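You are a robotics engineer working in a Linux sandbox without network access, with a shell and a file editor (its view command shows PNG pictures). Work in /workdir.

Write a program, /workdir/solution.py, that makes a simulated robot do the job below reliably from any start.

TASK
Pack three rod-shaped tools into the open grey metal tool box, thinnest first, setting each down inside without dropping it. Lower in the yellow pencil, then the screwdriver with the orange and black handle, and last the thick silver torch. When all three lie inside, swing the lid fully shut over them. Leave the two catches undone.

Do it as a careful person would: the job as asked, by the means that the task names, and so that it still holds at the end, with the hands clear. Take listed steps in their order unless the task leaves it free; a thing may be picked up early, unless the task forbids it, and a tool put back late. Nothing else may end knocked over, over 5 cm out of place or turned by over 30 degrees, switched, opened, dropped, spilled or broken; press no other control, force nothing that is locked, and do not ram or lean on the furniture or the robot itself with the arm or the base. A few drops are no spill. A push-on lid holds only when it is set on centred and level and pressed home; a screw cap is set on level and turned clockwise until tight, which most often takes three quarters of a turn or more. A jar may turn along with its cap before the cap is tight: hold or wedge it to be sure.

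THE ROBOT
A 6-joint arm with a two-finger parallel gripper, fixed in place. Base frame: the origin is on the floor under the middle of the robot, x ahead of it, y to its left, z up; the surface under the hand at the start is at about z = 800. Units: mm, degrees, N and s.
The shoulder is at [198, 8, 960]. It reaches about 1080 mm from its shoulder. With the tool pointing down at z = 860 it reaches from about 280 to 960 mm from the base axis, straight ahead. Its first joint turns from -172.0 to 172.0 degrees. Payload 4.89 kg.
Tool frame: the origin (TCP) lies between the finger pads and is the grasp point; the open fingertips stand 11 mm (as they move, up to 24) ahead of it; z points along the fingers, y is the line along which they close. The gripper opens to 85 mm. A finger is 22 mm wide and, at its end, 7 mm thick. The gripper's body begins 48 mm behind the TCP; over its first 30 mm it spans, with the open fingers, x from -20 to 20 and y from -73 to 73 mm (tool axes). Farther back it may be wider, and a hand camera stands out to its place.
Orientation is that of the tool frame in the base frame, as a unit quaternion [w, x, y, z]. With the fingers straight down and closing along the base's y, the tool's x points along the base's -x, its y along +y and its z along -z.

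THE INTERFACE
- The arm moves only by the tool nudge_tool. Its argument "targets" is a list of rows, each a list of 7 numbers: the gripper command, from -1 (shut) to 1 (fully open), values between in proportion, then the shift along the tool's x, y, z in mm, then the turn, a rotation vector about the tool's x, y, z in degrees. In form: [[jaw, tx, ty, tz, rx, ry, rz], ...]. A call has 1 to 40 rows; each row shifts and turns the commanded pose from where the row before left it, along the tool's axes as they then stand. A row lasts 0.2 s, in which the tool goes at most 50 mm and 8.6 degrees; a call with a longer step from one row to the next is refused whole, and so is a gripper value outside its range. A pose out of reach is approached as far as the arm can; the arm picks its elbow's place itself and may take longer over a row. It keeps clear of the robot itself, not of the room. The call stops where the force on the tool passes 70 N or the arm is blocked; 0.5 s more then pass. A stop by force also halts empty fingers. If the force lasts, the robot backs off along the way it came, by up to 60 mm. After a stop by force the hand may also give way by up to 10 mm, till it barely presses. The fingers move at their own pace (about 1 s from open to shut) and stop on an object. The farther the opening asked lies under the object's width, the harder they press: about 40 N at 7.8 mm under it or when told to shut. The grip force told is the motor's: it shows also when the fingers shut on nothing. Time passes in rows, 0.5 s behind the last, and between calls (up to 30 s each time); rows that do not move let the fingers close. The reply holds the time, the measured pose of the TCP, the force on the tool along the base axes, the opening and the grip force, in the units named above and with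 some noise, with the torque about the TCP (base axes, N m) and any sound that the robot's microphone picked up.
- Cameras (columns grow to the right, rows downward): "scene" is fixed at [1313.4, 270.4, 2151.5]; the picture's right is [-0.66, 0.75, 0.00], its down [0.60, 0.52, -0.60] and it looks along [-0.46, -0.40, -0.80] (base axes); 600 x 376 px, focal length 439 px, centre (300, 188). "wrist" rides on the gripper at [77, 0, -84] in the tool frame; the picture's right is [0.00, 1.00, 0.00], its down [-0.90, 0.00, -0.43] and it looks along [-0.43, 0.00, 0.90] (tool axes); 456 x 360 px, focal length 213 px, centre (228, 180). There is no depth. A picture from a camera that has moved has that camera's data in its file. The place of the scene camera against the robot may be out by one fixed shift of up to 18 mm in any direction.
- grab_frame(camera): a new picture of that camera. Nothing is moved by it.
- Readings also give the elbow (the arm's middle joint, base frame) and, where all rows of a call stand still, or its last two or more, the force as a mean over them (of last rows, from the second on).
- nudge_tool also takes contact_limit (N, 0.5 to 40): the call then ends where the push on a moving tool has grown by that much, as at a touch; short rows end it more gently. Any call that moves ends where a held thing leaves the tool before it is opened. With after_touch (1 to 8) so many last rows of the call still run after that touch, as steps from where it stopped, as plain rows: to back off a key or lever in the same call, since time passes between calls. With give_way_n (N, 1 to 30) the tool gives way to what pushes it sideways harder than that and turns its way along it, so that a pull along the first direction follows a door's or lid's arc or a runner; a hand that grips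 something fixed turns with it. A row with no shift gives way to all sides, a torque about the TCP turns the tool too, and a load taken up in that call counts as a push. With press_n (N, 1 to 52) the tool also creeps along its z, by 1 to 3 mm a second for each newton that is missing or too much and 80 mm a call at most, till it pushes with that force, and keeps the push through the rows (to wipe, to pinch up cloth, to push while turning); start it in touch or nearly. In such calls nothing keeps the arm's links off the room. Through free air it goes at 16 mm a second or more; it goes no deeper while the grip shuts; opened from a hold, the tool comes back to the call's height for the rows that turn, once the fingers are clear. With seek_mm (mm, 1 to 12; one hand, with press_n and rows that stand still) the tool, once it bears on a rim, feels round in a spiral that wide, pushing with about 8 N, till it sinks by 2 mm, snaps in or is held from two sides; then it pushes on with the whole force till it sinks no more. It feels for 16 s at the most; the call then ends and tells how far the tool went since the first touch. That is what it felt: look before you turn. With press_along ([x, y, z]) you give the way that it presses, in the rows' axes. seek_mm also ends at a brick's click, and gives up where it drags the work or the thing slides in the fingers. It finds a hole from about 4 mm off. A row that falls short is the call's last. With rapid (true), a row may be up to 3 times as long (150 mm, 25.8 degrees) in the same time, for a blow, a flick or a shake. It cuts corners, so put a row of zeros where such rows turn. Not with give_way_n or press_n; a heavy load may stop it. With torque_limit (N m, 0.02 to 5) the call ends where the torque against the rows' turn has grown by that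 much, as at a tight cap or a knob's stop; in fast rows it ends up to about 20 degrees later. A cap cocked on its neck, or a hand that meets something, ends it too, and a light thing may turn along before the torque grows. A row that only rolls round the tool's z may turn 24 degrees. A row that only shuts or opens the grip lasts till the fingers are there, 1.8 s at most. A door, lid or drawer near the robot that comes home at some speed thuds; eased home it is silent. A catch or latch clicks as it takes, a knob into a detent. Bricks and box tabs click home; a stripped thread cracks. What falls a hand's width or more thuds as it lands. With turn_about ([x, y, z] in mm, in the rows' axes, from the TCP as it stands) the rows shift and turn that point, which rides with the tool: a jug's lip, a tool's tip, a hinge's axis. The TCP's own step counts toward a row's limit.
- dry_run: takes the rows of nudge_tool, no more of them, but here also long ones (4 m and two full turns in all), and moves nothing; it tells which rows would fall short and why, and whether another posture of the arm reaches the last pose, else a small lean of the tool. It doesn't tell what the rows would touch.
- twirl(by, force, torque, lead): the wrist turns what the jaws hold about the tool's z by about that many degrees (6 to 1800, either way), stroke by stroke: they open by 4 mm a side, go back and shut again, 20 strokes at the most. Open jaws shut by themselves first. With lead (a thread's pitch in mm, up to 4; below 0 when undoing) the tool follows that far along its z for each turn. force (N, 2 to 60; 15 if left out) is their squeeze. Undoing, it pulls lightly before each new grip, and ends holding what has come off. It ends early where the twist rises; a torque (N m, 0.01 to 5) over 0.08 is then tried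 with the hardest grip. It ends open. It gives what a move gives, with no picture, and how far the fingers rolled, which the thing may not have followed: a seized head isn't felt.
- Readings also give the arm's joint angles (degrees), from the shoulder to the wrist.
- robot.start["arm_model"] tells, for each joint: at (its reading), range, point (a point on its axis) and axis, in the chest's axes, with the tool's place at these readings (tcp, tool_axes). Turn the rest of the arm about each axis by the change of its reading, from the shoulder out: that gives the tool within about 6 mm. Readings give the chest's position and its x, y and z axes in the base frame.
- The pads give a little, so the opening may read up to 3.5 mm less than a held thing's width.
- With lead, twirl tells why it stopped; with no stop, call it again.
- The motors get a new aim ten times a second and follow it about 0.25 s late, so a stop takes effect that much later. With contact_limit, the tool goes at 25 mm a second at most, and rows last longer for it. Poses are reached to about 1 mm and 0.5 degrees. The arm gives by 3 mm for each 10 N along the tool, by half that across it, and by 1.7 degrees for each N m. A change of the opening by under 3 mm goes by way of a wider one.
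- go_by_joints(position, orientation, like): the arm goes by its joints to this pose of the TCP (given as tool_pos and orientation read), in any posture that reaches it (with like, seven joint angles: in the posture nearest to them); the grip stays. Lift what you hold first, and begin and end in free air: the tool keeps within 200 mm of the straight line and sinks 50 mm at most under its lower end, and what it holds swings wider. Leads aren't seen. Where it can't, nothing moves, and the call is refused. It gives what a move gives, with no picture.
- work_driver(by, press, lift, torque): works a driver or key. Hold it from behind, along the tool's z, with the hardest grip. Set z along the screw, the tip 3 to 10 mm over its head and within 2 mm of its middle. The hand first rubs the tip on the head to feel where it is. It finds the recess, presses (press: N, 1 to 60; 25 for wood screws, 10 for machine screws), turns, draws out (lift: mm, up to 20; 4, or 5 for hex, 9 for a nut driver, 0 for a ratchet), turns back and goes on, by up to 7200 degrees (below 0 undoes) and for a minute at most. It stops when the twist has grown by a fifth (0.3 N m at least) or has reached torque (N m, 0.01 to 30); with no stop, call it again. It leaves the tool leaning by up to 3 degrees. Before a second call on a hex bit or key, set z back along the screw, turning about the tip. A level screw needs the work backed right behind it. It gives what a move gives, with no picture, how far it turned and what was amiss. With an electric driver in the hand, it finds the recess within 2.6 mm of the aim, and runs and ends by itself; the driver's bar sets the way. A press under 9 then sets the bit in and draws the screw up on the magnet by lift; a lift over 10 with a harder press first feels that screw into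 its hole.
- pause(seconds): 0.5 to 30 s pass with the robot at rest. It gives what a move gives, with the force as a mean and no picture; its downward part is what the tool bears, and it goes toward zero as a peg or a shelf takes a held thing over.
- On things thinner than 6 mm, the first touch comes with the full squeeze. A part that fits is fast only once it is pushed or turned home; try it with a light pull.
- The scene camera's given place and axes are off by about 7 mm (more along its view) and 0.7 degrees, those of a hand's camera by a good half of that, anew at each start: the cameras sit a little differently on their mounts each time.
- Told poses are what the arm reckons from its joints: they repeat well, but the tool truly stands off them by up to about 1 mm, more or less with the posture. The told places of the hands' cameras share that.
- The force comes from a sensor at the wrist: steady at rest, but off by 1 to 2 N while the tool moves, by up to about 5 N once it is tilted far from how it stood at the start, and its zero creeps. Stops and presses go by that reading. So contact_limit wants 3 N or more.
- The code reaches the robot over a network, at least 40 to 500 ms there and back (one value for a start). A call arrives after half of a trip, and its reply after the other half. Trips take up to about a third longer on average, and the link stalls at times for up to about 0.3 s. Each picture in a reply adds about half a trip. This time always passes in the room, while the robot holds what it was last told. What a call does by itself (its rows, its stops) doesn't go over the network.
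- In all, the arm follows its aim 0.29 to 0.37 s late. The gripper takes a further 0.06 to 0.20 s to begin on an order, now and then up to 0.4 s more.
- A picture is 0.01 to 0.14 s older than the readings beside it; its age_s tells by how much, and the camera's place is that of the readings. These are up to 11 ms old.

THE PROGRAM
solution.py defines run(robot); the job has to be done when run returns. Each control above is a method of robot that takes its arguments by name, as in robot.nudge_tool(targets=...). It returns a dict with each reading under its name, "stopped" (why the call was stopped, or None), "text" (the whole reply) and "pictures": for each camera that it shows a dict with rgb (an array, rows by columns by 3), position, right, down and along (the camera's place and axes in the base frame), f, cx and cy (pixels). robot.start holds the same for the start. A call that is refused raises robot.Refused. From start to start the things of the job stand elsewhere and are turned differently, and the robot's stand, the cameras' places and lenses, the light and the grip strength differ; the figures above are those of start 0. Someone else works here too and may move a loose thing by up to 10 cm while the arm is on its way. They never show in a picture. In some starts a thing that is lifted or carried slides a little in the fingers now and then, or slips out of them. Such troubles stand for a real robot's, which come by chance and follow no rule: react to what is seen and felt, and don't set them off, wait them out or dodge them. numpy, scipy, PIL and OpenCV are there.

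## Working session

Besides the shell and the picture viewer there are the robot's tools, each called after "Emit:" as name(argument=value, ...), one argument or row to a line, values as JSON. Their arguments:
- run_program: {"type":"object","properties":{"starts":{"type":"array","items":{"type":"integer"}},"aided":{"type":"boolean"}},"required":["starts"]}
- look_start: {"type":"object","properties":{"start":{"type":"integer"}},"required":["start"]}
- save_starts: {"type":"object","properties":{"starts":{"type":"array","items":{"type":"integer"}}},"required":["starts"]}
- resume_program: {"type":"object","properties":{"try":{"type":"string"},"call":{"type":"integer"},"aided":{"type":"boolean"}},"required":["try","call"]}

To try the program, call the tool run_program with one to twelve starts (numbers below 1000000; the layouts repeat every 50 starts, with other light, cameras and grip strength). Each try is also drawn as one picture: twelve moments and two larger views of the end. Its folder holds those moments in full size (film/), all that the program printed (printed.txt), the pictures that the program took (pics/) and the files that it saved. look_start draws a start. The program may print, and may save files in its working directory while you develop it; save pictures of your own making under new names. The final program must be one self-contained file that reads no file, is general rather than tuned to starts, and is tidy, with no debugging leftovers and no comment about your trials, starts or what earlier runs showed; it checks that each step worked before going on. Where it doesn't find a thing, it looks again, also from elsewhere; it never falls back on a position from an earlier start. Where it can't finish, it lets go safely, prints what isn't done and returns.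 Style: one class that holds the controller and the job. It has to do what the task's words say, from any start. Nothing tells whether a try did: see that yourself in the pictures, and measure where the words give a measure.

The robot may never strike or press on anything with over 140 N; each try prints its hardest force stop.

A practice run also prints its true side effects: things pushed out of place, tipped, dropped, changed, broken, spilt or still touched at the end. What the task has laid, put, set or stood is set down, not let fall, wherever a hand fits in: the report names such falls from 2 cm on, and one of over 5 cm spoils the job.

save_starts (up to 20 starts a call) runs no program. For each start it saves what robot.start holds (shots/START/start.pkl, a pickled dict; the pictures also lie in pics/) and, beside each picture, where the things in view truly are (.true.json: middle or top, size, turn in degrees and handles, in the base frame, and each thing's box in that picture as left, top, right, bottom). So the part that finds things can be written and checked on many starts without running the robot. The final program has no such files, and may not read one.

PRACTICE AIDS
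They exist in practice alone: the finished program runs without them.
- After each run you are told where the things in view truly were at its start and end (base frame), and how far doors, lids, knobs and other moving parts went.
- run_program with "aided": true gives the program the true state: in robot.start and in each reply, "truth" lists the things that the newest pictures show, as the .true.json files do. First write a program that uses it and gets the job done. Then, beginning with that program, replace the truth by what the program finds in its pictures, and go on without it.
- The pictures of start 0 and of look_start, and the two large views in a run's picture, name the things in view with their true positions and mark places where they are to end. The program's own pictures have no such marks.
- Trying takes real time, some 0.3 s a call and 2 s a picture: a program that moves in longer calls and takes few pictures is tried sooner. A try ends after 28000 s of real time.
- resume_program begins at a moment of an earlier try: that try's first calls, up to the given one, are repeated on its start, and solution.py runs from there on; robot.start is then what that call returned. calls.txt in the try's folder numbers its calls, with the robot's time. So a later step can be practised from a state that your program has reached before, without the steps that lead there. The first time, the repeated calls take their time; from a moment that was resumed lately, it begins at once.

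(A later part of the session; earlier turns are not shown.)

```bash
cd /workdir; ls; wc -l src/*.py; cat src/a_head.py src/b_model.py
```

```text
dev
pics
runs
shots
solution.py
src
start0
  172 src/a_head.py
  163 src/b_model.py
  297 src/c_plan.py
   45 src/d_move.py
  252 src/e_see.py
  271 src/f_job.py
 1200 total
"""Pack a pencil, a screwdriver and a torch into a tool box and swing its lid shut.

Lengths are in mm, angles in degrees, poses are 4 x 4 matrices in the base frame.
The box's frame lies on the bench under its middle, x towards the hinge and y along it.
The lid's frame lies on the hinge, x towards the lid's free edge and z out of its top.
A rod's frame lies in the middle of its axis, x towards its point or lens.
"""
import itertools
from types import SimpleNamespace

import cv2
import numpy as np
from scipy import ndimage
from scipy.optimize import least_squares
from scipy.sparse.csgraph import dijkstra
from scipy.spatial.transform import Rotation

X, Y, Z = np.eye(3)
BENCH = 800.0
CARRY_HEIGHT = BENCH + 260      # above whatever else stands on the bench

# The arm
SHOULDER = np.array([60.0, 0.0, 960.0])
UPPER_ARM, FOREARM, ELBOW_OFFSET, WRIST_OFFSET, WRIST, HAND = 425, 392, 7, 127, 100, 242
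JOINT_MIN = np.array([-140, -45, 9, -60, 14, -171])
JOINT_MAX = np.array([115, 105, 160, 267, 166, 171])
JOINT_LEVER = np.array([14, 12, 9, 5, 5, 2])    # about how far a degree moves the hand
FULL_GAP = 85.0
SURVEY = [(q1, -8, 58, 58, 90, 0) for q1 in (-68, -14, 40)]
CAMERA_IN_HAND = np.array([[0, -0.9026, -0.4305, 77], [1, 0, 0, 0],
                           [0, -0.4305, 0.9026, -84], [0, 0, 0, 1]])
MOUNT_PLAY = np.repeat([(14, 0.7), (0.7, 0.4)], 3, axis=1)       # shifts and turns; scene and wrist camera
MAST = [((-120, -195, 0), (-70, -145, 1500)), ((-125, -260, 1490), (-30, -80, 1585))]

# The box
BOX_X, BOX_Y, BOX_Z, WALL, FLOOR = 100.0, 200.0, 130.0, 2.0, 3.0
HINGE_X, LID_OPEN, LID_REACH, LID_DEPTH = 101.5, 105.0, 201.0, 40.0
LIP_REACH, LIP_Y, LIP_THICK = 214.0, 141.0, 5.0
BAR_REACH, BAR_HEIGHT, BAR_Y, BAR_THICK = 101.5, 68.0, 66.0, 9.0
LID_TIPS = 56.0                 # from here on the lid comes down by its own weight
LID_APPROACH = 55.0
LID_ANGLES = (0, 4, 8, 15, 25, *range(60, 106, 3))
BOX_SEEN = 0.45                 # the support of its edges from which on it counts as measured
HIDING_PLACES = [(0, 0), (200, -130), (200, 130), (0, 300), (0, -300), (-220, 0)]

# The rods. shape: (x, radius) along the axis. hold: the first, best and last x to carry it by;
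# tug: the first and last x to drag it by. width: where it is held. most_roll, easy_pitch: how far
# the hand may lean across and along it. tip_height: what the fingertips keep from the ground.
# parts: (colour, first x, last x, weight in the match).
RODS = {
    "pencil": SimpleNamespace(
        shape=[(-86, 4), (86, 4)], height=4.0, width=8.0,
        hold=(-74, 0, 62), tug=(-74, 62), most_roll=8, easy_pitch=15, tip_height=1.0,
        colours=("yellow", "pink"),
        parts=[("yellow", -61, 72, 0.92), ("pink", -85, -79, 0.08)]),
    "screwdriver": SimpleNamespace(
        shape=[(-103, 12), (-92, 16), (-50, 16), (-24, 12.5), (0, 13), (1, 3), (99, 3)], height=15.5, width=31.0,
        hold=(-80, -48, -20), tug=(-88, 85), most_roll=32, easy_pitch=30, tip_height=3.0,
        colours=("orange", "black", "steel"),
        parts=[("orange", -20, -4, 0.35), ("orange", -98, -91, 0.2), ("black", -82, -30, 0.3), ("steel", 12, 82, 0.15)]),
    "torch": SimpleNamespace(
        shape=[(-84, 14), (24, 14), (47, 21), (86, 21)], height=21.5, width=29.0,
        hold=(-50, -20, 5), tug=(-74, 5), most_roll=28, easy_pitch=30, tip_height=4.0,
        colours=("steel", "relief"),
        parts=[("steel", -78, -10, 0.3), ("steel", 26, 76, 0.3), ("relief", -78, 10, 0.2), ("relief", 26, 68, 0.2)]),
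}
UNSEEN = 0.2                                            # the match that a hidden part counts for
ROD_SEEN, ROD_GLIMPSED, ROD_LOST = 0.62, 0.4, 0.2       # grades of a match
GRASP_PLAY, RELEASE_PLAY = 24.0, 14.0       # how much wider than a rod the fingers open
AWKWARD = 30.0                              # the cost of a grip from which on the rod is dragged out first
DRAG_HEIGHT = 8.0
MOST_SETTLING = 42.0                        # no rod is let go higher than this above its rest
GRIP_SPREAD = (12, 5, 8, 0)                 # steps of the search for along, roll, pitch and flip
PLACING_SPREAD = (10, 20, 12, 7, 3)         # steps of the search for x, y, yaw, roll and tilt


class Stuck(Exception):
    """A step of the job cannot be done."""


def unit(v):
    return v / np.linalg.norm(v, axis=-1, keepdims=True)


def dot(a, b):
    return np.sum(a * b, axis=-1)


def shift(x=0.0, y=0.0, z=0.0):
    """Translations; the arguments may be arrays."""
    offset = np.stack(np.broadcast_arrays(x, y, z), axis=-1)
    pose = np.tile(np.eye(4), offset.shape[:-1] + (1, 1))
    pose[..., :3, 3] = offset
    return pose


def turn(axis, degrees):
    """Rotations about an axis through the origin; the angle may be an array."""
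    angles = np.asarray(np.radians(degrees))[..., None, None]
    cross = np.zeros((4, 4))
    cross[:3, :3] = np.cross(np.eye(3), axis)
    return np.eye(4) + np.sin(angles) * cross + (1 - np.cos(angles)) * (cross @ cross)


def apply(pose, points):
    """Points (..., n, 3) carried by poses (..., 4, 4)."""
    return points @ np.swapaxes(pose[..., :3, :3], -1, -2) + pose[..., None, :3, 3]


def between(start, end, count):
    """Poses on the straight way from start to end, the start left out."""
    parts = np.arange(1, count + 1)[:, None] / count
    swing = Rotation.from_matrix(start[:3, :3].T @ end[:3, :3]).as_rotvec()
    poses = shift(*(start[:3, 3] + parts * (end[:3, 3] - start[:3, 3])).T)
    poses[:, :3, :3] = start[:3, :3] @ Rotation.from_rotvec(parts * swing).as_matrix()
    return poses


def apart(a, b):
    """Distance and angle between two poses."""
    cosine = (np.trace(a[:3, :3].T @ b[:3, :3]) - 1) / 2
    return np.linalg.norm(a[:3, 3] - b[:3, 3]), np.degrees(np.arccos(np.clip(cosine, -1, 1)))


def grid(*choices):
    """Every combination of the choices, as one array per choice."""
    return np.array(list(itertools.product(*choices)), float).T


def over(value, limit):
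    return np.maximum(value - limit, 0)


def cramp(room):
    """A cost for having little room."""
    return 0.7 * over(22, room) + 3 * over(12, room) + 25 * over(5, room)


def search(cost, seeds, spread, keep=32, rounds=8):
    """Improve the cheapest seeds (n, k) by random steps, giving ever more of them to the best.

    cost takes k arrays. Returns the improved seeds and their costs, cheapest first.
    """
    random = np.random.default_rng(0)
    costs = np.concatenate([cost(*part.T) for part in np.array_split(seeds, 1 + len(seeds) // 2000)])
    best, costs = seeds[np.argsort(costs)[:keep]], np.sort(costs)[:keep]
    for alive in np.geomspace(len(best), min(len(best), 4), rounds).astype(int):
        shape = (alive, 24 * keep // alive, len(spread))
        steps = random.normal(0, spread, shape) * (random.random(shape) < 0.5)
        steps *= np.r_[0, np.geomspace(0.1, 2, shape[1] - 1)][:, None]
        tried = best[:alive, None] + steps
        outcome = cost(*tried.reshape(-1, len(spread)).T).reshape(shape[:2])
        best[:alive], costs[:alive] = tried[np.arange(alive), outcome.argmin(axis=1)], outcome.min(axis=1)
        best, costs = best[np.argsort(costs)], np.sort(costs)
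    return best, costs


class ToolPacker:
    """The controller and the job."""

    def __init__(self, robot):
        self.robot = robot
        self.gap = FULL_GAP         # the opening that the fingers were last told
        self.mounts = np.zeros((2, 6))      # how the cameras sit against their told places
        self.likely_mounts = np.zeros((2, 6))
        self.box, self.lid_angle = None, LID_OPEN
        self.rods, self.slots = {}, {}
        self.overview = []          # pictures of the whole bench
        self.load = None            # the held rod's name and how it was picked
        self.read(robot.start)


    # ------------------------------------------------------------------ arm model

    @staticmethod
    def forward(joints):
        """Tool poses for joint angles (n, 6), and balls (n, m, 4) that cover the arm's links."""
        q1, q2, q3, q4, q5, q6 = np.radians(joints).T[..., None]
        ahead, left = np.cos(q1) * X + np.sin(q1) * Y, np.cos(q1) * Y - np.sin(q1) * X
        elbow = SHOULDER + ELBOW_OFFSET * left + UPPER_ARM * (np.sin(q2) * ahead + np.cos(q2) * Z)
        wrist1 = elbow + FOREARM * (np.sin(q2 + q3) * ahead + np.cos(q2 + q3) * Z)
        wrist2 = wrist1 + WRIST_OFFSET * left
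        link = np.cos(q2 + q3 - q4) * ahead - np.sin(q2 + q3 - q4) * Z
        wrist3 = wrist2 + WRIST * link
        z = np.cos(q5) * left - np.sin(q5) * np.cross(link, left)
        x = np.sin(q6) * np.cross(link, z) - np.cos(q6) * link
        poses = shift(*(wrist3 + HAND * z).T)
        poses[:, :3, :3] = np.stack([x, np.cross(z, x), z], axis=-1)
        thin = elbow + 0.3 * (wrist1 - elbow)
        caps = elbow + 165 * left, wrist1 - 28 * left, wrist2 - 26 * link, wrist3 - 26 * z
        links = [(SHOULDER + 138 * left, elbow + 131 * left, 60, 7), (caps[0], elbow + 70 * left, 75, 2),
                 (elbow, thin, 58, 3), (thin, wrist1, 41, 14), (wrist1, wrist2, 42, 5), (wrist2, wrist3, 42, 4),
                 (wrist3, wrist3 + 25 * z, 42, 2), *((cap, cap, 47, 1) for cap in caps[1:])]
        balls = [np.c_[a + part * (b - a), np.full(len(a), radius)]
                 for a, b, radius, count in links for part in np.linspace(0, 1, count)]
        return poses, np.stack(balls, axis=1)

    @staticmethod
    def inverse(poses):
        """Joint angles (..., 6) with the elbow up; NaN for a pose that is out of reach."""
        x, z = poses[..., :3, 0], poses[..., :3, 2]
        wrist3 = poses[..., :3, 3] - HAND * z - SHOULDER
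        with np.errstate(invalid="ignore", divide="ignore"):
            q1 = np.arctan2(wrist3[..., 1], wrist3[..., 0]) - np.arcsin(
                (ELBOW_OFFSET + WRIST_OFFSET) / np.hypot(wrist3[..., 0], wrist3[..., 1]))
            cos1, sin1 = np.cos(q1)[..., None], np.sin(q1)[..., None]
            ahead, left = cos1 * X + sin1 * Y, cos1 * Y - sin1 * X
            link = unit(np.cross(z, left))
            wrist1 = wrist3 - WRIST * link
            out, up = dot(wrist1, ahead), wrist1[..., 2]
            q3 = np.arccos((out ** 2 + up ** 2 - UPPER_ARM ** 2 - FOREARM ** 2) / (2 * UPPER_ARM * FOREARM))
            q2 = np.arctan2(out, up) - np.arctan2(FOREARM * np.sin(q3), UPPER_ARM + FOREARM * np.cos(q3))
            q4 = q2 + q3 - np.arctan2(-link[..., 2], dot(link, ahead))
            q6 = np.arctan2(dot(x, np.cross(link, z)), -dot(x, link))
            joints = np.degrees(np.stack([q1, q2, q3, q4, np.arccos(dot(z, left)), q6], axis=-1))
            joints[..., 3] = (joints[..., 3] + 76) % 360 - 76
            joints[~np.all((joints > JOINT_MIN) & (joints < JOINT_MAX), axis=-1)] = np.nan
        return joints

    @staticmethod
    def strain(joints):
        """A cost for postures that are stretched, folded or near a joint's end."""
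        cost = (over(28, joints[..., 2]) + over(joints[..., 2], 145) + over(abs(joints[..., 4] - 90), 55)
                + over(abs(joints[..., 5]), 155))
        return np.where(np.isnan(cost), np.inf, cost)

    @staticmethod
    def fingertip(gap):
        """How far the fingertips stand ahead of the TCP; they swing on links."""
        return np.sqrt(57.0 ** 2 - (gap / 2 - 5) ** 2) - 32.5

    def hand(self, gap, fingers=True):
        """Balls (x, y, z, radius) in the tool's frame that cover the hand."""
        y, tip = gap / 2, self.fingertip(gap)
        knuckle = np.array([0, min(57 + 0.15 * gap, 63), -62 - 0.31 * gap, 9])
        joint = np.array([0, y + 26, tip - 49, 11])
        side = [knuckle, joint, (knuckle + joint) / 2, (0, 12, -68, 19), (0, 24, -86, 19)]
        if fingers:
            side += [(x, y + 4, tip - 4, 4) for x in (-7, 0, 7)]
            side += [(x, y + 7, tip - back, 7.5) for x in (-4, 4) for back in (15, 25, 35)]
            side += [(x, y + 7, tip - 45, 10) for x in (-9, 9)]
        middle = [(0, 0, z, 43) for z in (-125, -155, -188)]
        middle += [(-43, 0, -90, 21), (-43, 0, -108, 21), (81, 0, -100, 23), (52, 0, -116, 12)]
        return np.vstack([side, np.array(side) * (1, -1, 1, 1), middle])

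    @staticmethod
    def rod_balls(name, pose):
        """Balls that cover a rod at a pose."""
        xs, radii = np.array(RODS[name].shape, float).T
        along = np.linspace(xs[0] + radii[0] / 2, xs[-1] - radii[-1] / 2, 16)
        return np.c_[apply(pose, np.outer(along, X)), np.interp(along, xs, radii)]

    @staticmethod
    def lid_on_box(angle):
        return shift(HINGE_X, 0, BOX_Z) @ turn(Y, angle) @ turn(Z, 180)

    def lid_pose(self, angle):
        return self.box @ self.lid_on_box(angle)

    def box_blocks(self):
        """The box's walls and catches as blocks: (pose, lower corner, upper corner)."""
        x, y, z = BOX_X, BOX_Y, BOX_Z
        corners = [((-x, -y, 0), (WALL - x, y, z)), ((x - WALL, -y, 0), (x + 3, y, z + 3)),
                   ((-x, -y, 0), (x, WALL - y, z)), ((-x, y - WALL, 0), (x, y, z)),
                   ((-x - 68, -126, 72), (-x, -92, 112)), ((-x - 68, 92, 72), (-x, 126, 112))]
        return [(self.box, *pair) for pair in corners]

    def lid_blocks(self, angle):
        corners = [((0, -BOX_Y, 0), (LID_REACH, BOX_Y, LID_DEPTH)),
                   ((0, -LIP_Y, 0), (LIP_REACH, LIP_Y, LIP_THICK)),
                   ((BAR_REACH - 6, -BAR_Y, 0), (BAR_REACH + 6, BAR_Y, BAR_HEIGHT + 5))]
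        return [(self.lid_pose(angle), *pair) for pair in corners]

    def rod_blocks(self, rods=None, but=None, only=None):
        blocks = []
        for name, pose in (rods or self.rods).items():
            if name != but and only in (None, name):
                blocks += [(pose, (x0, -max(r0, r1), -max(r0, r1)), (x1, max(r0, r1), max(r0, r1)))
                           for (x0, r0), (x1, r1) in itertools.pairwise(RODS[name].shape)]
        return blocks

    def obstacles(self, lid=True):
        blocks = [(np.eye(4), *pair) for pair in MAST]
        if self.box is not None:
            blocks += self.box_blocks() + (self.lid_blocks(self.lid_angle) if lid else [])
        return blocks

    @staticmethod
    def distance(balls, blocks):
        """The least distance from balls (..., m, 4) to the blocks; below 0 where they overlap."""
        least = np.full(balls.shape[:-2], 1000.0)
        for pose, low, high in blocks:
            local = apply(np.linalg.inv(pose), balls[..., :3])
            outside = np.maximum(np.maximum(low - local, local - high), 0)
            least = np.minimum(least, np.min(np.sqrt(dot(outside, outside)) - balls[..., 3], axis=-1))
        return least

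    @staticmethod
    def hidden(eyes, points, blocks):
        """Whether blocks stand between the eyes and the points."""
        covered = False
        for pose, low, high in blocks:
            start, end = ((v - pose[:3, 3]) @ pose[:3, :3] for v in (eyes, points))
            a, b = ((corner - start) / (end - start + 1e-9) for corner in (low, high))
            enter, leave = np.minimum(a, b).max(axis=-1), np.maximum(a, b).min(axis=-1)
            covered = covered | (np.maximum(enter, 0) < np.minimum(leave, 1 - 3 / np.linalg.norm(end - start, axis=-1)))
        return covered

    @staticmethod
    def carried(poses, balls):
        """Balls of the tool's frame at the given tool poses."""
        centres = apply(poses, balls[:, :3])
        return np.concatenate([centres, np.broadcast_to(balls[:, 3:], centres.shape[:-1] + (1,))], axis=-1)

    def clearance(self, joints, body, blocks):
        """The room that the arm and the balls of body have in postures (n, 6); below 0 if they have none."""
        room = np.full(len(joints), -100.0)
        valid = ~np.isnan(joints[:, 0])
        if valid.any():
            poses, links = self.forward(joints[valid])
            body = self.carried(poses, body)
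            bulky = np.concatenate([links, body[:, body[0, :, 3] > 21.5]], axis=1)
            stand = [(np.eye(4), SHOULDER - (75, 75, 900), SHOULDER + 75)]
            room[valid] = np.min([self.distance(np.concatenate([links, body], axis=1), blocks),
                                  self.distance(body, stand),
                                  np.min(bulky[..., 2] - bulky[..., 3], axis=1) - BENCH], axis=0)
        return room

    def passage(self, poses, body, blocks):
        """The room along a string of tool poses; below 0 if the arm cannot follow it smoothly."""
        joints = self.inverse(poses)
        if not np.all(abs(np.diff(joints, axis=0)) < 40):
            return -100.0
        return self.clearance(joints, body, blocks).min()
```

```bash
cd /workdir; cat src/c_plan.py
```

```text
    # ------------------------------------------------------------------ planning

    def route(self, goal, body):
        """Postures that lead the arm to the goal posture through free air, or None (a lazy road map)."""
        blocks = self.obstacles()
        ends = np.array([self.joints, goal])
        end_poses = self.forward(ends)[0]
        end_room = self.clearance(ends, body, blocks)

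        def is_free(joints):
            places = self.forward(joints)[0][:, None, :3, 3]
            offsets = places - end_poses[:, :3, 3]
            ramp = end_poses[:, 2, 3] - 10 + 0.8 * over(np.hypot(offsets[..., 0], offsets[..., 1]), 70)
            needed = np.min(end_room - 4 + 0.06 * np.linalg.norm(offsets, axis=-1), axis=1)
            return ((places[:, 0, 2] > np.minimum(ramp.min(axis=1), CARRY_HEIGHT)) &
                    (self.clearance(joints, body, blocks) > np.minimum(needed, 28)))

        def leg_is_free(a, b):
            return is_free(np.linspace(a, b, 2 + int(np.linalg.norm((a - b) * JOINT_LEVER) / 20))).all()

        if leg_is_free(*ends):
            return [goal]
        random = np.random.default_rng(0)
        for spread, count in ((70, 60), (150, 150), (250, 300)):
            nodes = [ends]
            for pose, end, other in zip(end_poses, ends, ends[::-1]):
                offsets = random.normal(0, spread, (count, 3))
                offsets[:, 2] = abs(offsets[:, 2]) + over(CARRY_HEIGHT, pose[2, 3]) * random.uniform(0, 1.4, count)
                joints = self.inverse(shift(*offsets.T) @ pose)
                joints[:, 5] = end[5]
                joints[:, 3:] += (other - end)[3:] * over(random.uniform(-1, 1, (count, 1)), 0)
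                joints = joints[~np.isnan(joints[:, 0])]
                nodes.append(joints[is_free(joints)] if len(joints) else joints)
            nodes = np.vstack(nodes)
            lengths = np.linalg.norm((nodes[:, None] - nodes) * JOINT_LEVER, axis=-1) + 30
            lengths += 0.0005 * lengths ** 2
            checked = set()
            for _ in range(500):
                total, before = dijkstra(lengths, indices=1, return_predecessors=True)
                if np.isinf(total[0]):
                    break
                way = [0]
                while way[-1] != 1:
                    way.append(before[way[-1]])
                for a, b in set(itertools.pairwise(way)) - checked:
                    if not leg_is_free(nodes[a], nodes[b]):
                        lengths[a, b] = lengths[b, a] = np.inf
                        break
                    checked.add((a, b))
                else:
                    return list(nodes[way[1:]])
        return None

    def way_out(self, pose, body, blocks, lengths):
        """The best pose to draw back to along a straight line, or None if there is no room."""
        inward = unit((SHOULDER - pose[:3, 3]) * (1, 1, 0))
        back = -pose[:3, 2]
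        here = self.passage(pose[None], body, blocks)
        best, best_score = None, -np.inf
        headings = [back, Z, back + Z, back + 0.4 * inward, Z + 0.3 * inward]
        headings += [up + 0.4 * side * self.box[:3, axis] for up in (back, Z) for side in (1, -1) for axis in (0, 1)]
        for rank, heading in enumerate(unit(np.array(headings))):
            for length in lengths if heading[2] > 0.3 else []:
                end = shift(*(length * heading)) @ pose
                room = self.passage(between(pose, end, 14), body, blocks)
                score = min(room, 20) - 0.3 * rank + 0.03 * length - 0.1 * self.strain(self.inverse(end))
                if min(room, here) > 1 and room > min(here - 3, 12) and score > best_score:
                    best, best_score = end, score
        return best

    def pinch(self, name, along, roll, pitch, flip):
        """Tool poses in a rod's frame that pinch it as deeply as the ground under it allows."""
        spec = RODS[name]
        facing = turn(X, 180 + roll) @ turn(Z, 180 * flip) @ turn(Y, pitch)
        roll, pitch = np.radians(abs(roll)), np.radians(abs(pitch))
        depth = (spec.height - spec.tip_height - (spec.width / 2 + 8) * np.sin(roll)) / np.cos(roll)
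        beyond = (depth - 11 * np.sin(pitch)) / np.cos(pitch)
        return shift(along) @ facing @ shift(0, 0, beyond - self.fingertip(spec.width))

    def grasp_cost(self, name, rod, span, along, roll, pitch, flip):
        """A cost for gripping a rod that lies at the pose rod, within the span of places along it."""
        spec = RODS[name]
        joints = self.inverse(rod @ self.pinch(name, along, roll, pitch, flip))
        room = self.clearance(joints, self.hand(spec.width + GRASP_PLAY), self.obstacles() + self.rod_blocks(but=name))
        beyond = over(span[0], along) + over(along, span[-1]) + over(abs(roll), spec.most_roll) + over(abs(pitch), 65)
        return (0.15 * abs(along - spec.hold[1]) + abs(roll) * (0.3 + 8 / spec.most_roll) + 0.3 * abs(pitch)
                + over(abs(pitch), spec.easy_pitch) + 5 * over(abs(pitch), spec.easy_pitch + 17)
                + 50 * beyond + self.strain(joints) + cramp(room))

    def approach(self, name, grip):
        """The pose at which a grip holds the rod, the pose to come in from and the route to that, or None."""
        held, hand = self.pinch(name, *grip), self.hand(RODS[name].width + GRASP_PLAY)
        body = np.vstack([hand, self.rod_balls(name, np.linalg.inv(held))])
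        pose = self.rods[name] @ held
        hover = self.way_out(pose, body, self.obstacles() + self.rod_blocks(but=name), (130, 90))
        route = hover is not None and self.route(self.inverse(hover), hand)
        return SimpleNamespace(grip=grip, pose=pose, hover=hover, route=route) if route else None

    def plan_drag(self, name):
        """For a rod that lies awkwardly: a grip, and a level shift that brings it to bare bench with room."""
        spec, rod = RODS[name], self.rods[name]
        plain = grid(spec.hold, np.array((-0.7, 0, 0.7)) * spec.most_roll, range(-30, 31, 15), (0, 1))

        def ease(pose):
            return self.grasp_cost(name, pose, spec.hold, *plain).min()

        now = min(ease(rod), 150)
        if now < AWKWARD:
            return None
        shifts = shift(*grid(*[range(-280, 281, 35)] * 2))
        footprint = grid(np.linspace(-100, 100, 9), (-30, 0, 30), (-spec.height,)).T
        swept = np.stack([apply(between(rod, step @ rod, 6), footprint) for step in shifts])
        clutter = 1 - self.bareness(swept.reshape(len(shifts), -1, 3)).reshape(swept.shape[:3])
        costs = (0.04 * np.linalg.norm(shifts[:, :3, 3], axis=1) + 100 * clutter[:, -1].mean(axis=1)
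                 + 40 * clutter.mean(axis=(1, 2)))
        costs += [ease(step @ rod) if cost < now else 0 for step, cost in zip(shifts, costs)]
        seeds = grid(np.linspace(*spec.tug, 8), np.linspace(-1, 1, 7) * spec.most_roll, range(-60, 61, 10), (0, 1)).T
        hand, blocks = self.hand(spec.width + GRASP_PLAY), self.obstacles() + self.rod_blocks(but=name)
        for grip in search(lambda *grip: self.grasp_cost(name, rod, spec.tug, *grip), seeds, GRIP_SPREAD, 8)[0]:
            drag = self.approach(name, grip)
            for step in shifts[np.argsort(costs)[:np.sum(costs < now - 8)]] if drag else []:
                body = np.vstack([hand, self.rod_balls(name, np.linalg.inv(drag.pose) @ rod)])
                if self.passage(between(drag.pose, step @ drag.pose, 16), body, blocks) > 3:
                    drag.step, drag.exit = step, self.way_out(step @ drag.pose, hand, blocks, (130, 90))
                    if drag.exit is not None:
                        return drag
        return None

    def placing(self, name, grip, x, y, yaw, roll, tilt):
        """The rod's and the tool's poses for laying the rod at (x, y, yaw) in the box.

        The hand is rolled about the rod by roll. Where the arm has no room to come right down,
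        tilt sets the rod on one end with the held end a little higher. Also gives by how much
        the rod's middle then still settles.
        """
        spec = RODS[name]
        held = turn(X, roll - grip[1]) @ self.pinch(name, *grip)
        tips = self.carried(turn(Y, tilt) @ held, self.hand(spec.width + RELEASE_PLAY / 2))
        sunk = -spec.height - np.min(tips[..., 2] - tips[..., 3], axis=-1)
        settle = np.maximum(spec.shape[-1][0] * np.sin(np.radians(abs(tilt))), sunk)
        rod = self.box @ shift(x, y, FLOOR + spec.height + settle) @ turn(Z, yaw) @ turn(Y, tilt)
        return rod, rod @ held, settle

    def placing_cost(self, name, grip, x, y, yaw, roll, tilt):
        rod, pose, settle = self.placing(name, grip, x, y, yaw, roll, tilt)
        joints, hand = self.inverse(pose), self.hand(RODS[name].width + RELEASE_PLAY)
        rod = self.carried(rod, self.rod_balls(name, np.eye(4)))
        to_walls = (BOX_X - WALL, BOX_Y - WALL) - abs(apply(np.linalg.inv(self.box), rod[..., :3])[..., :2]) - rod[..., 3:]
        room = self.clearance(joints, hand, self.obstacles())
        low = np.concatenate([rod, self.carried(pose, hand[hand[:, 2] > -5])], axis=1)
        cost = (self.strain(joints) + cramp(room) + cramp(to_walls.min(axis=(1, 2)) - 4) + 0.3 * abs(roll)
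                + 3.5 * settle + 8 * over(settle, 15) + 50 * over(settle, 35) + 0.04 * over(120, abs(y)))
        for other in RODS.keys() - {name}:
            spare = self.distance(low, self.slots.get(other, []) + self.rod_blocks(only=other))
            cost += over(18, spare) * 0.5 + over(4, spare) * 2 + (spare < 0) * RODS[other].width
        return cost

    @staticmethod
    def placing_seeds(count):
        random = np.random.default_rng(1)
        return np.c_[random.uniform((-40, -130, 0, -25), (40, 130, 360, 25), (count, 4)),
                     random.choice((0, 0, 0, 10, -10), count)]

    def grips_with_placings(self, name):
        """Pairs of a grip and a placing that it allows, the cheapest first."""
        spec, rod = RODS[name], self.rods[name]
        grips = grid(spec.hold, np.linspace(-1, 1, 7) * spec.most_roll, range(-60, 61, 10), (0, 1)).T
        costs = self.grasp_cost(name, rod, spec.hold, *grips.T)
        if np.isinf(costs.min()):
            return []
        odds = 1 / (20 + costs - costs.min()) ** 3
        grips = np.random.default_rng(2).choice(grips, 6000, p=odds / odds.sum())

        def cost(*choice):
            return self.grasp_cost(name, rod, spec.hold, *choice[:4]) + self.placing_cost(name, choice[:4], *choice[4:])

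        choices = search(cost, np.c_[grips, self.placing_seeds(6000)], GRIP_SPREAD + PLACING_SPREAD, 48, 16)[0]
        return [(choice[:4], choice[4:]) for choice in choices]

    def reserve_slots(self, names):
        """Keep room in the box for these rods and the fingers on them, the last choosing first."""
        self.slots = {}
        for name in reversed(names):
            for grip, place in self.grips_with_placings(name)[:1] if name in self.rods else []:
                rod, reach = self.placing(name, grip, *place)[0], RODS[name].width / 2 + 16
                fingers = rod, (grip[0] - 11, -reach, -10), (grip[0] + 11, reach, 0)
                self.slots[name] = [*self.rod_blocks({name: rod}), fingers]

    def plan_pick(self, name):
        for grip, place in self.grips_with_placings(name):
            pick = self.approach(name, grip)
            if pick:
                pick.place = place
                return pick
        return None

    def plan_placing(self, name, pick):
        """Where to lay the held rod, the pose to start down from, and the route to that."""
        width = RODS[name].width
        rod = self.rod_balls(name, np.linalg.inv(self.pinch(name, *pick.grip)))
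        seeds = np.vstack([pick.place, self.placing_seeds(4000)])
        for place in search(lambda *place: self.placing_cost(name, pick.grip, *place), seeds, PLACING_SPREAD)[0]:
            lying, pose, settle = self.placing(name, pick.grip, *place)
            rise = BENCH + BOX_Z + 70 - lying[2, 3]
            hover = self.way_out(pose, np.vstack([self.hand(width + RELEASE_PLAY), rod]), self.obstacles(), (rise + 40, rise))
            route = hover is not None and self.route(self.inverse(hover), np.vstack([self.hand(width), rod]))
            if route:
                return SimpleNamespace(place=place, rod=lying, pose=pose, hover=hover, settle=settle, route=route)
        return None

    def swing_poses(self, angles, style, along, first_lean, last_lean, slant, flip):
        """Tool poses and finger gaps (options, angles) that take the lid along.

        "bar": the fingers pinch the bar of the handle. "fork": they straddle the lid's free edge
        loosely and draw out at the end until only the lip rests on the lower finger. "lip": they
        pinch the lip, for a lid at arm's length, and turn into a fork once it tips over.
        The lean is the angle about the hinge line between the lid's plane and the hand.
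        """
        along, first_lean, last_lean, slant, flip = (v[:, None] for v in (along, first_lean, last_lean, slant, flip))
        lean = last_lean + (first_lean - last_lean) * angles / LID_OPEN
        sin, cos = np.sin(np.radians(lean)), np.cos(np.radians(lean))
        if style == "bar":
            anchor, depth, aside = shift(BAR_REACH, along, BAR_HEIGHT), 12.0, 0.0
            gap = np.full(lean.shape, BAR_THICK)
        else:
            anchor, lip = shift(LIP_REACH, along, 0), LIP_REACH - LID_REACH
            low = np.minimum((lip + WALL) * sin, 0)
            deep = 17 if style == "lip" else np.maximum(lip * cos - LID_DEPTH * sin + 13, 17)
            depth = (lip - 4) / cos + (deep - (lip - 4) / cos) * np.interp(angles, (10, 30), (0, 1))
            high = np.maximum(lip * sin + LID_DEPTH * cos, (LID_DEPTH + depth * sin) / cos * (sin > 0))
            gap = np.maximum(np.max(high - low, axis=1) + 6, (high - low)[:, 0] + 20)[:, None] + 0 * lean
            gap[gap > FULL_GAP] = np.nan
            pushing = np.interp(angles, (55, 72, 98, LID_OPEN), (0, 1, 1, 0.5))
            if style == "lip":
                gap += (LIP_THICK * cos - low - gap) * np.interp(angles, (LID_TIPS - 12, LID_TIPS), (0, 1))
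                gap[(lean > -20) & (angles >= LID_TIPS)] = np.nan
                pushing = 0
            aside = (1 - pushing) * (low + gap / 2) + pushing * (high - gap / 2)
        lead = self.fingertip(gap) * np.cos(np.radians(slant)) + 11 * abs(np.sin(np.radians(slant)))
        hand = turn(Y, -90) @ turn(Z, 180 * flip - 90) @ turn(Y, slant)
        return self.lid_pose(angles) @ anchor @ turn(Y, -lean) @ shift(lead - depth, 0, aside) @ hand, gap

    def lid_swings(self):
        """Ways to swing the lid shut, cheapest first: (style, option)."""
        angles = self.lid_angle * np.array([1, 1, 0.91, 0.81, 0.69, 0.56, 0.43, 0.29, 0.17, 0.09, 0, 0])
        clear_of_lid = shift(0, 0, -LID_APPROACH * np.r_[1, np.zeros(len(angles) - 2), 1])
        slants, places, found = range(-60, 61, 15), (-110, -55, 0, 55, 110), []
        styles = {"fork": grid(places, (-55, -45, -30, -15, 0, 20), (15, 25, 35, 45), slants, (0, 1)),
                  "lip": grid(places, (-85, -78, -70, -60), (15, 20, 25, 35), slants, (0, 1)),
                  "bar": grid((-30, 0, 30), (40, 50, 60, 75, 90), (50, 60, 75, 90, 105, 120), slants, (0, 1))}
        for style, options in styles.items():
            along, first_lean, last_lean, slant, _ = options
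            poses, gaps = self.swing_poses(angles, style, *options)
            joints = self.inverse(poses @ clear_of_lid)
            smooth = np.flatnonzero(np.all(abs(np.diff(joints, axis=1)) < 45, axis=(1, 2)))
            cost = 0.25 * abs(slant) + 0.02 * abs(along) + self.strain(joints).max(axis=1) + 15 * (style != "fork")
            if style == "bar":
                cost += 0.2 * abs(last_lean - first_lean) + 0.5 * over(55, np.minimum(first_lean, last_lean))
            else:
                cost += 0.4 * over(-first_lean, 30) + 0.4 * over(last_lean, 30)
            for i in smooth[np.argsort(cost[smooth])[:150]]:
                room = min(self.clearance(joints[i, k, None], self.hand(gaps[i, k], fingers=False),
                                          self.obstacles(lid=False) + self.lid_blocks(angle))[0]
                           for k, angle in enumerate(angles))
                wrists = self.forward(joints[i])[1][:, 19:]
                lowest = np.min(wrists[..., 2] - wrists[..., 3])
                if room > 3:
                    found.append((cost[i] + cramp(room + 4) + 0.3 * over(CARRY_HEIGHT - 20, lowest), style, options[:, i, None]))
        return sorted(found, key=lambda swing: swing[0])

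    def plan_look(self, marks, distance, unlike=None):
        """A route to where the hand's camera sees the marks from about that distance.

        unlike is a tool pose from which the hand should be well turned.
        """
        lean_x, lean_y, spin, farther = grid(*[range(-45, 46, 9)] * 2, range(0, 360, 20), (0.85, 1, 1.2, 1.5))
        eyes = (shift(*marks.mean(axis=0)) @ turn(X, lean_x) @ turn(Y, lean_y) @ shift(0, 0, distance * farther)
                @ turn(Z, spin) @ turn(X, 180 - 16))
        poses = eyes @ np.linalg.inv(CAMERA_IN_HAND)
        joints = self.inverse(poses)
        seen = apply(np.linalg.inv(eyes), marks)
        across, down = seen[..., 0] / seen[..., 2], seen[..., 1] / seen[..., 2]
        outside = over(abs(across), 0.85) + over(down, 0.1) + over(-0.72, down)
        hidden = self.hidden(eyes[:, None, :3, 3], marks, self.obstacles())
        cost = (0.5 * np.hypot(lean_x, lean_y) + 40 * abs(farther - 1) + 200 * outside.mean(axis=1)
                + 100 * hidden.mean(axis=1) + 0.5 * self.strain(joints) + 2 * over(BENCH + 170, poses[:, 2, 3])
                + 0.006 * np.linalg.norm(np.nan_to_num(joints - self.joints) * JOINT_LEVER, axis=1))
        if unlike is not None:
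            cost += 30 * over(poses[:, :3, 1] @ unlike[:3, 1], -0.3)
        best = np.argsort(cost)[:600]
        cost = cost[best] + cramp(self.clearance(joints[best], self.hand(FULL_GAP), self.obstacles()) - 20)
        for i in np.argsort(cost)[:min(6, np.sum(cost < 200))]:
            route = self.route(joints[best[i]], self.hand(self.gap))
            if route:
                return route
        return None
```

```bash
cd /workdir; cat src/d_move.py src/f_job.py
```

```text
    # ------------------------------------------------------------------ moving

    def read(self, reply):
        """Take over the readings of a reply."""
        self.pose = shift(*reply["tool_pos"])
        self.pose[:3, :3] = Rotation.from_quat(reply["orientation"], scalar_first=True).as_matrix()
        self.joints = np.delete(reply["joint angles"], 2)
        self.opening = reply["finger_gap"]

    def move(self, poses, step=45.0, gaps=None, **limits):
        """Go through the poses in rows of at most step mm. Tells whether nothing stopped the arm."""
        rows, last = [], self.pose
        for pose, gap in zip(poses, [self.gap] * len(poses) if gaps is None else gaps):
            length, angle = apart(last, pose)
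            rows += [(part, gap) for part in between(last, pose, 1 + int(max(length / step, angle / 7.5)))]
            last = pose
        while rows:
            targets, last = [], self.pose
            for pose, self.gap in rows[:40]:
                change = np.linalg.inv(last) @ pose
                swing = Rotation.from_matrix(change[:3, :3]).as_rotvec(degrees=True)
                targets.append([2 * self.gap / FULL_GAP - 1, *change[:3, 3], *swing])
                last = pose
            reply = self.robot.nudge_tool(targets=np.array(targets).tolist(), **limits)
            self.read(reply)
            if reply["stopped"] or apart(self.pose, last)[0] > 12:
                return False
            rows = rows[40:]
        return True

    def set_gap(self, gap):
        if gap != self.gap:
            self.gap = gap
            self.read(self.robot.nudge_tool(targets=[[float(2 * gap / FULL_GAP - 1)] + [0] * 6]))

    def travel(self, route, step=45.0):
        """Follow a route of postures, each leg straight in the joints' angles."""
        poses = []
        for start, end in itertools.pairwise([self.joints, *route]):
            fine = self.forward(np.linspace(start, end, 400))[0]
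            pace = np.cumsum([max(length / step, angle / 7.5) for length, angle in map(apart, fine, fine[1:])])
            count = 1 + int(pace[-1] / 0.93)
            poses += list(fine[1:][np.searchsorted(pace, np.arange(1, count) * pace[-1] / count)]) + [fine[-1]]
        return self.move(poses, step)


    # ------------------------------------------------------------------ looking around

    def view_from(self, route):
        """A list with a picture from the end of a route; empty if the arm did not get there."""
        if not route or not self.travel(route):
            return []
        self.set_gap(FULL_GAP)
        return [self.snap("wrist")]

    def survey(self):
        """Pictures of the whole bench, from the hand held high and from the fixed camera."""
        views = [self.snap("scene")]
        for posture in SURVEY if self.joints[0] < SURVEY[1][0] else SURVEY[::-1]:
            views += self.view_from(self.route(np.array(posture, float), self.hand(self.gap)))
        self.overview = views + [self.snap("scene")]
        return self.overview

    def views_of_box(self):
        """Pictures of the box from two sides."""
        marks = np.vstack([apply(self.box, grid((-BOX_X, BOX_X), (-BOX_Y, BOX_Y), (BOX_Z + 4,)).T),
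                           apply(self.lid_pose(self.lid_angle), grid((LID_REACH,), (-BOX_Y, BOX_Y), (0,)).T)])
        marks[:, 2] = np.maximum(marks[:, 2], BENCH + BOX_Z + (self.lid_angle < LID_TIPS) * (LID_DEPTH + 4))
        return self.view_from(self.plan_look(marks, 380)) + self.view_from(self.plan_look(marks, 380, self.pose))

    def seek_box(self):
        """Find the box anywhere on the bench and calibrate the cameras on it. Returns the pictures."""
        views = []
        for _ in range(3):
            views = views[-2:] + self.survey()
            self.calibrate([view for view in views if view.on_hand])
            self.find_box(views)
            close = self.views_of_box()
            views += close
            self.fit_box(views, (8, 5, 3, 2, 2), calibrate=True)
            if close and self.box_support(close, self.lid_angle) > BOX_SEEN:
                return views
        raise Stuck("the tool box was not found")

    def check_box(self):
        """Measure the box and its lid anew, in case they have moved. Returns the pictures."""
        views = self.views_of_box()
        if views:
            box, angle = self.box, self.lid_angle
            for reaches in ((3, 2), (14, 10, 7, 4, 2, 2)):
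                self.lid_angle = max(LID_ANGLES, key=lambda a: self.box_support(views, a) + 0.03 * (a == angle))
                self.fit_box(views, reaches)
                if self.box_support(views, self.lid_angle) > BOX_SEEN:
                    return views
            self.box, self.lid_angle = box, angle
        return self.seek_box()

    def sightings(self, name, views):
        """Different places where a rod may lie in the pictures, the likeliest first."""
        found = sorted((self.find_rod(name, view) for view in views), key=lambda seen: -seen.match)
        places = [seen.pose[:3, 3] for seen in found]
        return [seen.pose for i, seen in enumerate(found) if seen.match > ROD_GLIMPSED
                and all(np.linalg.norm(places[i] - place) > 80 for place in places[:i])]

    def locate(self, name):
        """Find a rod by a close look: where it was last seen, or else wherever it may be."""
        def guesses():
            if name in self.rods:
                yield self.rods[name]
            yield from self.sightings(name, self.survey())
            yield from (self.box @ shift(x, y, 10) @ turn(Z, 90) for x, y in HIDING_PLACES)

        doubtful = []
        for guess in guesses():
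            for look in range(3):
                marks = apply(guess, np.array([(-95, 0, 0), (-45, 0, 0), (0, 30, 0), (0, -30, 0), (45, 0, 0), (95, 0, 0)]))
                views = self.view_from(self.plan_look(marks, 270, self.pose if look else None))
                seen = views and self.find_rod(name, views[0])
                if not seen or seen.match < ROD_GLIMPSED:
                    break
                if np.linalg.norm((seen.pose - guess)[:3, 3]) < 110:
                    if seen.match > ROD_SEEN:
                        self.rods[name] = seen.pose
                        return
                    doubtful.append(seen)
                guess = seen.pose
        if not doubtful:
            raise Stuck(f"the {name} was not found")
        self.rods[name] = max(doubtful, key=lambda seen: seen.match).pose

    def still_there(self, name):
        seen = self.find_rod(name, self.snap("wrist"), self.rods[name])
        return seen.match > ROD_LOST and self.offset(seen.pose, self.rods[name]) < 14

    # ------------------------------------------------------------------ the job

    def holds(self):
        return self.gap == 0 and self.opening > 3

    def grip(self, name, pick, careful):
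        """Come in and close the fingers on a rod. Tells whether it is held.

        When careful, the hand draws back if it sees that the rod has been moved.
        """
        spec = RODS[name]
        self.set_gap(min(self.gap, spec.width + GRASP_PLAY))
        if not self.travel(pick.route):
            return False
        self.set_gap(spec.width + GRASP_PLAY)
        near = shift(*(50 * unit((pick.hover - pick.pose)[:3, 3]))) @ pick.pose
        for pose in (near, pick.pose):
            self.move([pose], step=12, contact_limit=10)
            if apart(self.pose, pose)[0] > 4 or careful and not self.still_there(name):
                break
        else:
            if spec.height < 5:
                self.move([shift(0, 0, -4) @ pick.pose], step=1, contact_limit=4)
                self.move([shift(0, 0, 1) @ self.pose])
            self.set_gap(0.0)
            width = 2 * np.interp(pick.grip[0], *np.transpose(spec.shape))
            if self.holds() and 0.5 * width < self.opening < spec.width + 8:
                self.load = name, pick
                return True
            self.set_gap(spec.width + GRASP_PLAY)
        self.move([pick.hover], step=20)
        return False

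    def set_down(self, pose, hover, short=np.inf):
        """Lower the held rod until it bears on the ground, let go and draw back.

        It is not let go if something stops it more than short before the pose. Tells whether it was set down.
        """
        spec = RODS[self.load[0]]
        way = unit(pose[:3, 3] - self.pose[:3, 3])
        self.move([pose, shift(0, 0, -3) @ pose], step=12, contact_limit=5 if spec.height < 5 else 10)
        arrived = self.holds() and dot(pose[:3, 3] - self.pose[:3, 3], way) < short
        if arrived:
            self.move([shift(0, 0, 2.0) @ self.pose])
            self.set_gap(spec.width + RELEASE_PLAY)
            self.load = None
        self.move([hover], step=15)
        return arrived

    def let_go(self):
        """Put a rod that is still in the fingers back where it was taken from."""
        if self.load and self.holds():
            name, pick = self.load
            if apart(self.pose, pick.pose)[0] > apart(pick.hover, pick.pose)[0]:
                rod = self.rod_balls(name, np.linalg.inv(self.pinch(name, *pick.grip)))
                route = self.route(self.inverse(pick.hover), np.vstack([self.hand(self.opening), rod]))
                if not route or not self.travel(route, step=35):
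                    return
            self.set_down(pick.pose, pick.hover)
        self.load = None

    def drag_out(self, name, drag):
        """Draw the gripped rod out to where there is room, just clear of the bench, and let go of it there."""
        raised = shift(0, 0, DRAG_HEIGHT) @ drag.pose
        self.move([raised, drag.step @ raised], step=8, contact_limit=12)
        covered = shift(*(self.pose - raised)[:2, 3])
        self.rods[name] = covered @ self.rods[name]
        if apart(covered, drag.step)[0] < 10:
            self.set_down(drag.step @ drag.pose, drag.exit)
        else:
            self.set_down(covered @ drag.pose, covered @ raised)
            self.move([raised, drag.hover], step=12, contact_limit=12)
        self.load = None

    def lay_in(self, name, pick, allowance):
        """Carry the gripped rod over the box and set it down inside. Tells whether that was done.

        allowance is by how much the rod may come to rest higher than planned.
        """
        if self.move([between(pick.pose, pick.hover, 4)[0]], step=8) and self.holds():
            placing = self.move([pick.hover], step=20) and self.plan_placing(name, pick)
            if placing and self.travel(placing.route, step=35) and self.holds():
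                if self.distance(self.rod_balls(name, placing.rod), self.rod_blocks(but=name)) < 2:
                    allowance = np.inf
                if self.set_down(placing.pose, placing.hover, min(allowance, MOST_SETTLING - placing.settle)):
                    self.rods[name] = placing.rod
                    return True
        if not self.holds():
            self.rods[name] = self.lying(name, *self.pose[:2, 3], 0)
            if apart(self.pose, pick.pose)[0] < apart(pick.hover, pick.pose)[0]:
                self.move([pick.hover], step=20)
        self.let_go()
        return False

    def pack(self, name):
        """Get one rod into the box and see that it lies there."""
        self.slots.pop(name, None)
        tried, drags, layings = [], 0, 0
        for _ in range(12):
            self.locate(name)
            if self.in_box(self.rods[name][:3, 3]):
                return
            drag = drags < 3 and self.plan_drag(name)
            pick = drag or self.plan_pick(name)
            if not pick:
                raise Stuck(f"the {name} is out of reach")
            unmoved = any(self.offset(self.rods[name], pose) < 8 for pose in tried)
            tried.append(self.rods[name])
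            drags += bool(drag)
            if not self.grip(name, pick, careful=not unmoved):
                continue
            if drag:
                self.drag_out(name, drag)
                continue
            layings += 1
            laid = self.lay_in(name, pick, allowance=12 * layings)
            if self.load:
                break
            for view in self.check_box()[-2:]:
                seen = self.find_rod(name, view, self.rods[name])
                if laid and seen.match > ROD_GLIMPSED and self.in_box(seen.pose[:3, 3]):
                    self.rods[name] = seen.pose
                    return
        raise Stuck(f"the {name} could not be laid in the box")

    def swing_lid(self):
        """Take the lid along its arc and ease it home."""
        angles = np.r_[np.arange(self.lid_angle, 10, -2.5), np.arange(10, 4, -1), np.arange(4, -0.6, -0.5)]
        for _, style, option in self.lid_swings()[:12]:
            poses, gaps = (v[0] for v in self.swing_poses(angles, style, *option))
            wide = gaps[0] if style == "fork" else gaps[0] + 20
            route = self.route(self.inverse(poses[0] @ shift(0, 0, -LID_APPROACH)), self.hand(max(wide, self.gap)))
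            if route:
                break
        else:
            raise Stuck("the lid is out of reach")
        if not self.travel(route):
            return
        self.set_gap(wide)
        if self.move([poses[0]], step=10, contact_limit=8):
            if style != "fork":
                gaps = gaps - 5 * (np.ones_like(gaps) if style == "bar" else angles >= LID_TIPS)
                self.set_gap(gaps[0])
            reached = 0
            for _ in range(3):
                if reached < len(poses) - 1:
                    self.move(poses[reached + 1:], gaps=gaps[reached + 1:], contact_limit=25)
                    reached = np.argmin([apart(self.pose, pose)[0] for pose in poses])
            if angles[reached] < 2 and style != "bar":
                self.move([shift(0, 0, -4) @ poses[-1]], step=2, contact_limit=8)
            self.lid_angle = angles[reached] if angles[reached] > LID_TIPS else 0
        self.set_gap(max(self.gap, wide))
        self.move([self.pose @ shift(0, 0, -LID_APPROACH)], step=12)

    def shut_lid(self):
        for _ in range(4):
            if self.lid_angle > LID_TIPS:
                self.swing_lid()
            self.check_box()
            if self.lid_angle == 0:
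                return
        raise Stuck("the lid did not shut")

    def do_job(self):
        steps = [f"{name} into the box" for name in RODS] + ["shut the lid"]
        try:
            views = self.seek_box()
            for name in RODS:
                self.rods.update((name, pose) for pose in self.sightings(name, views)[:1])
            self.reserve_slots(list(RODS)[1:])
            for name in RODS:
                self.pack(name)
                steps.pop(0)
            self.shut_lid()
            print("The three tools lie in the box and its lid is shut.")
        except (Stuck, self.robot.Refused) as trouble:
            print(f"Stopped: {trouble}. Not done: {', '.join(steps)}.")
            self.let_go()


def run(robot):
    ToolPacker(robot).do_job()
```

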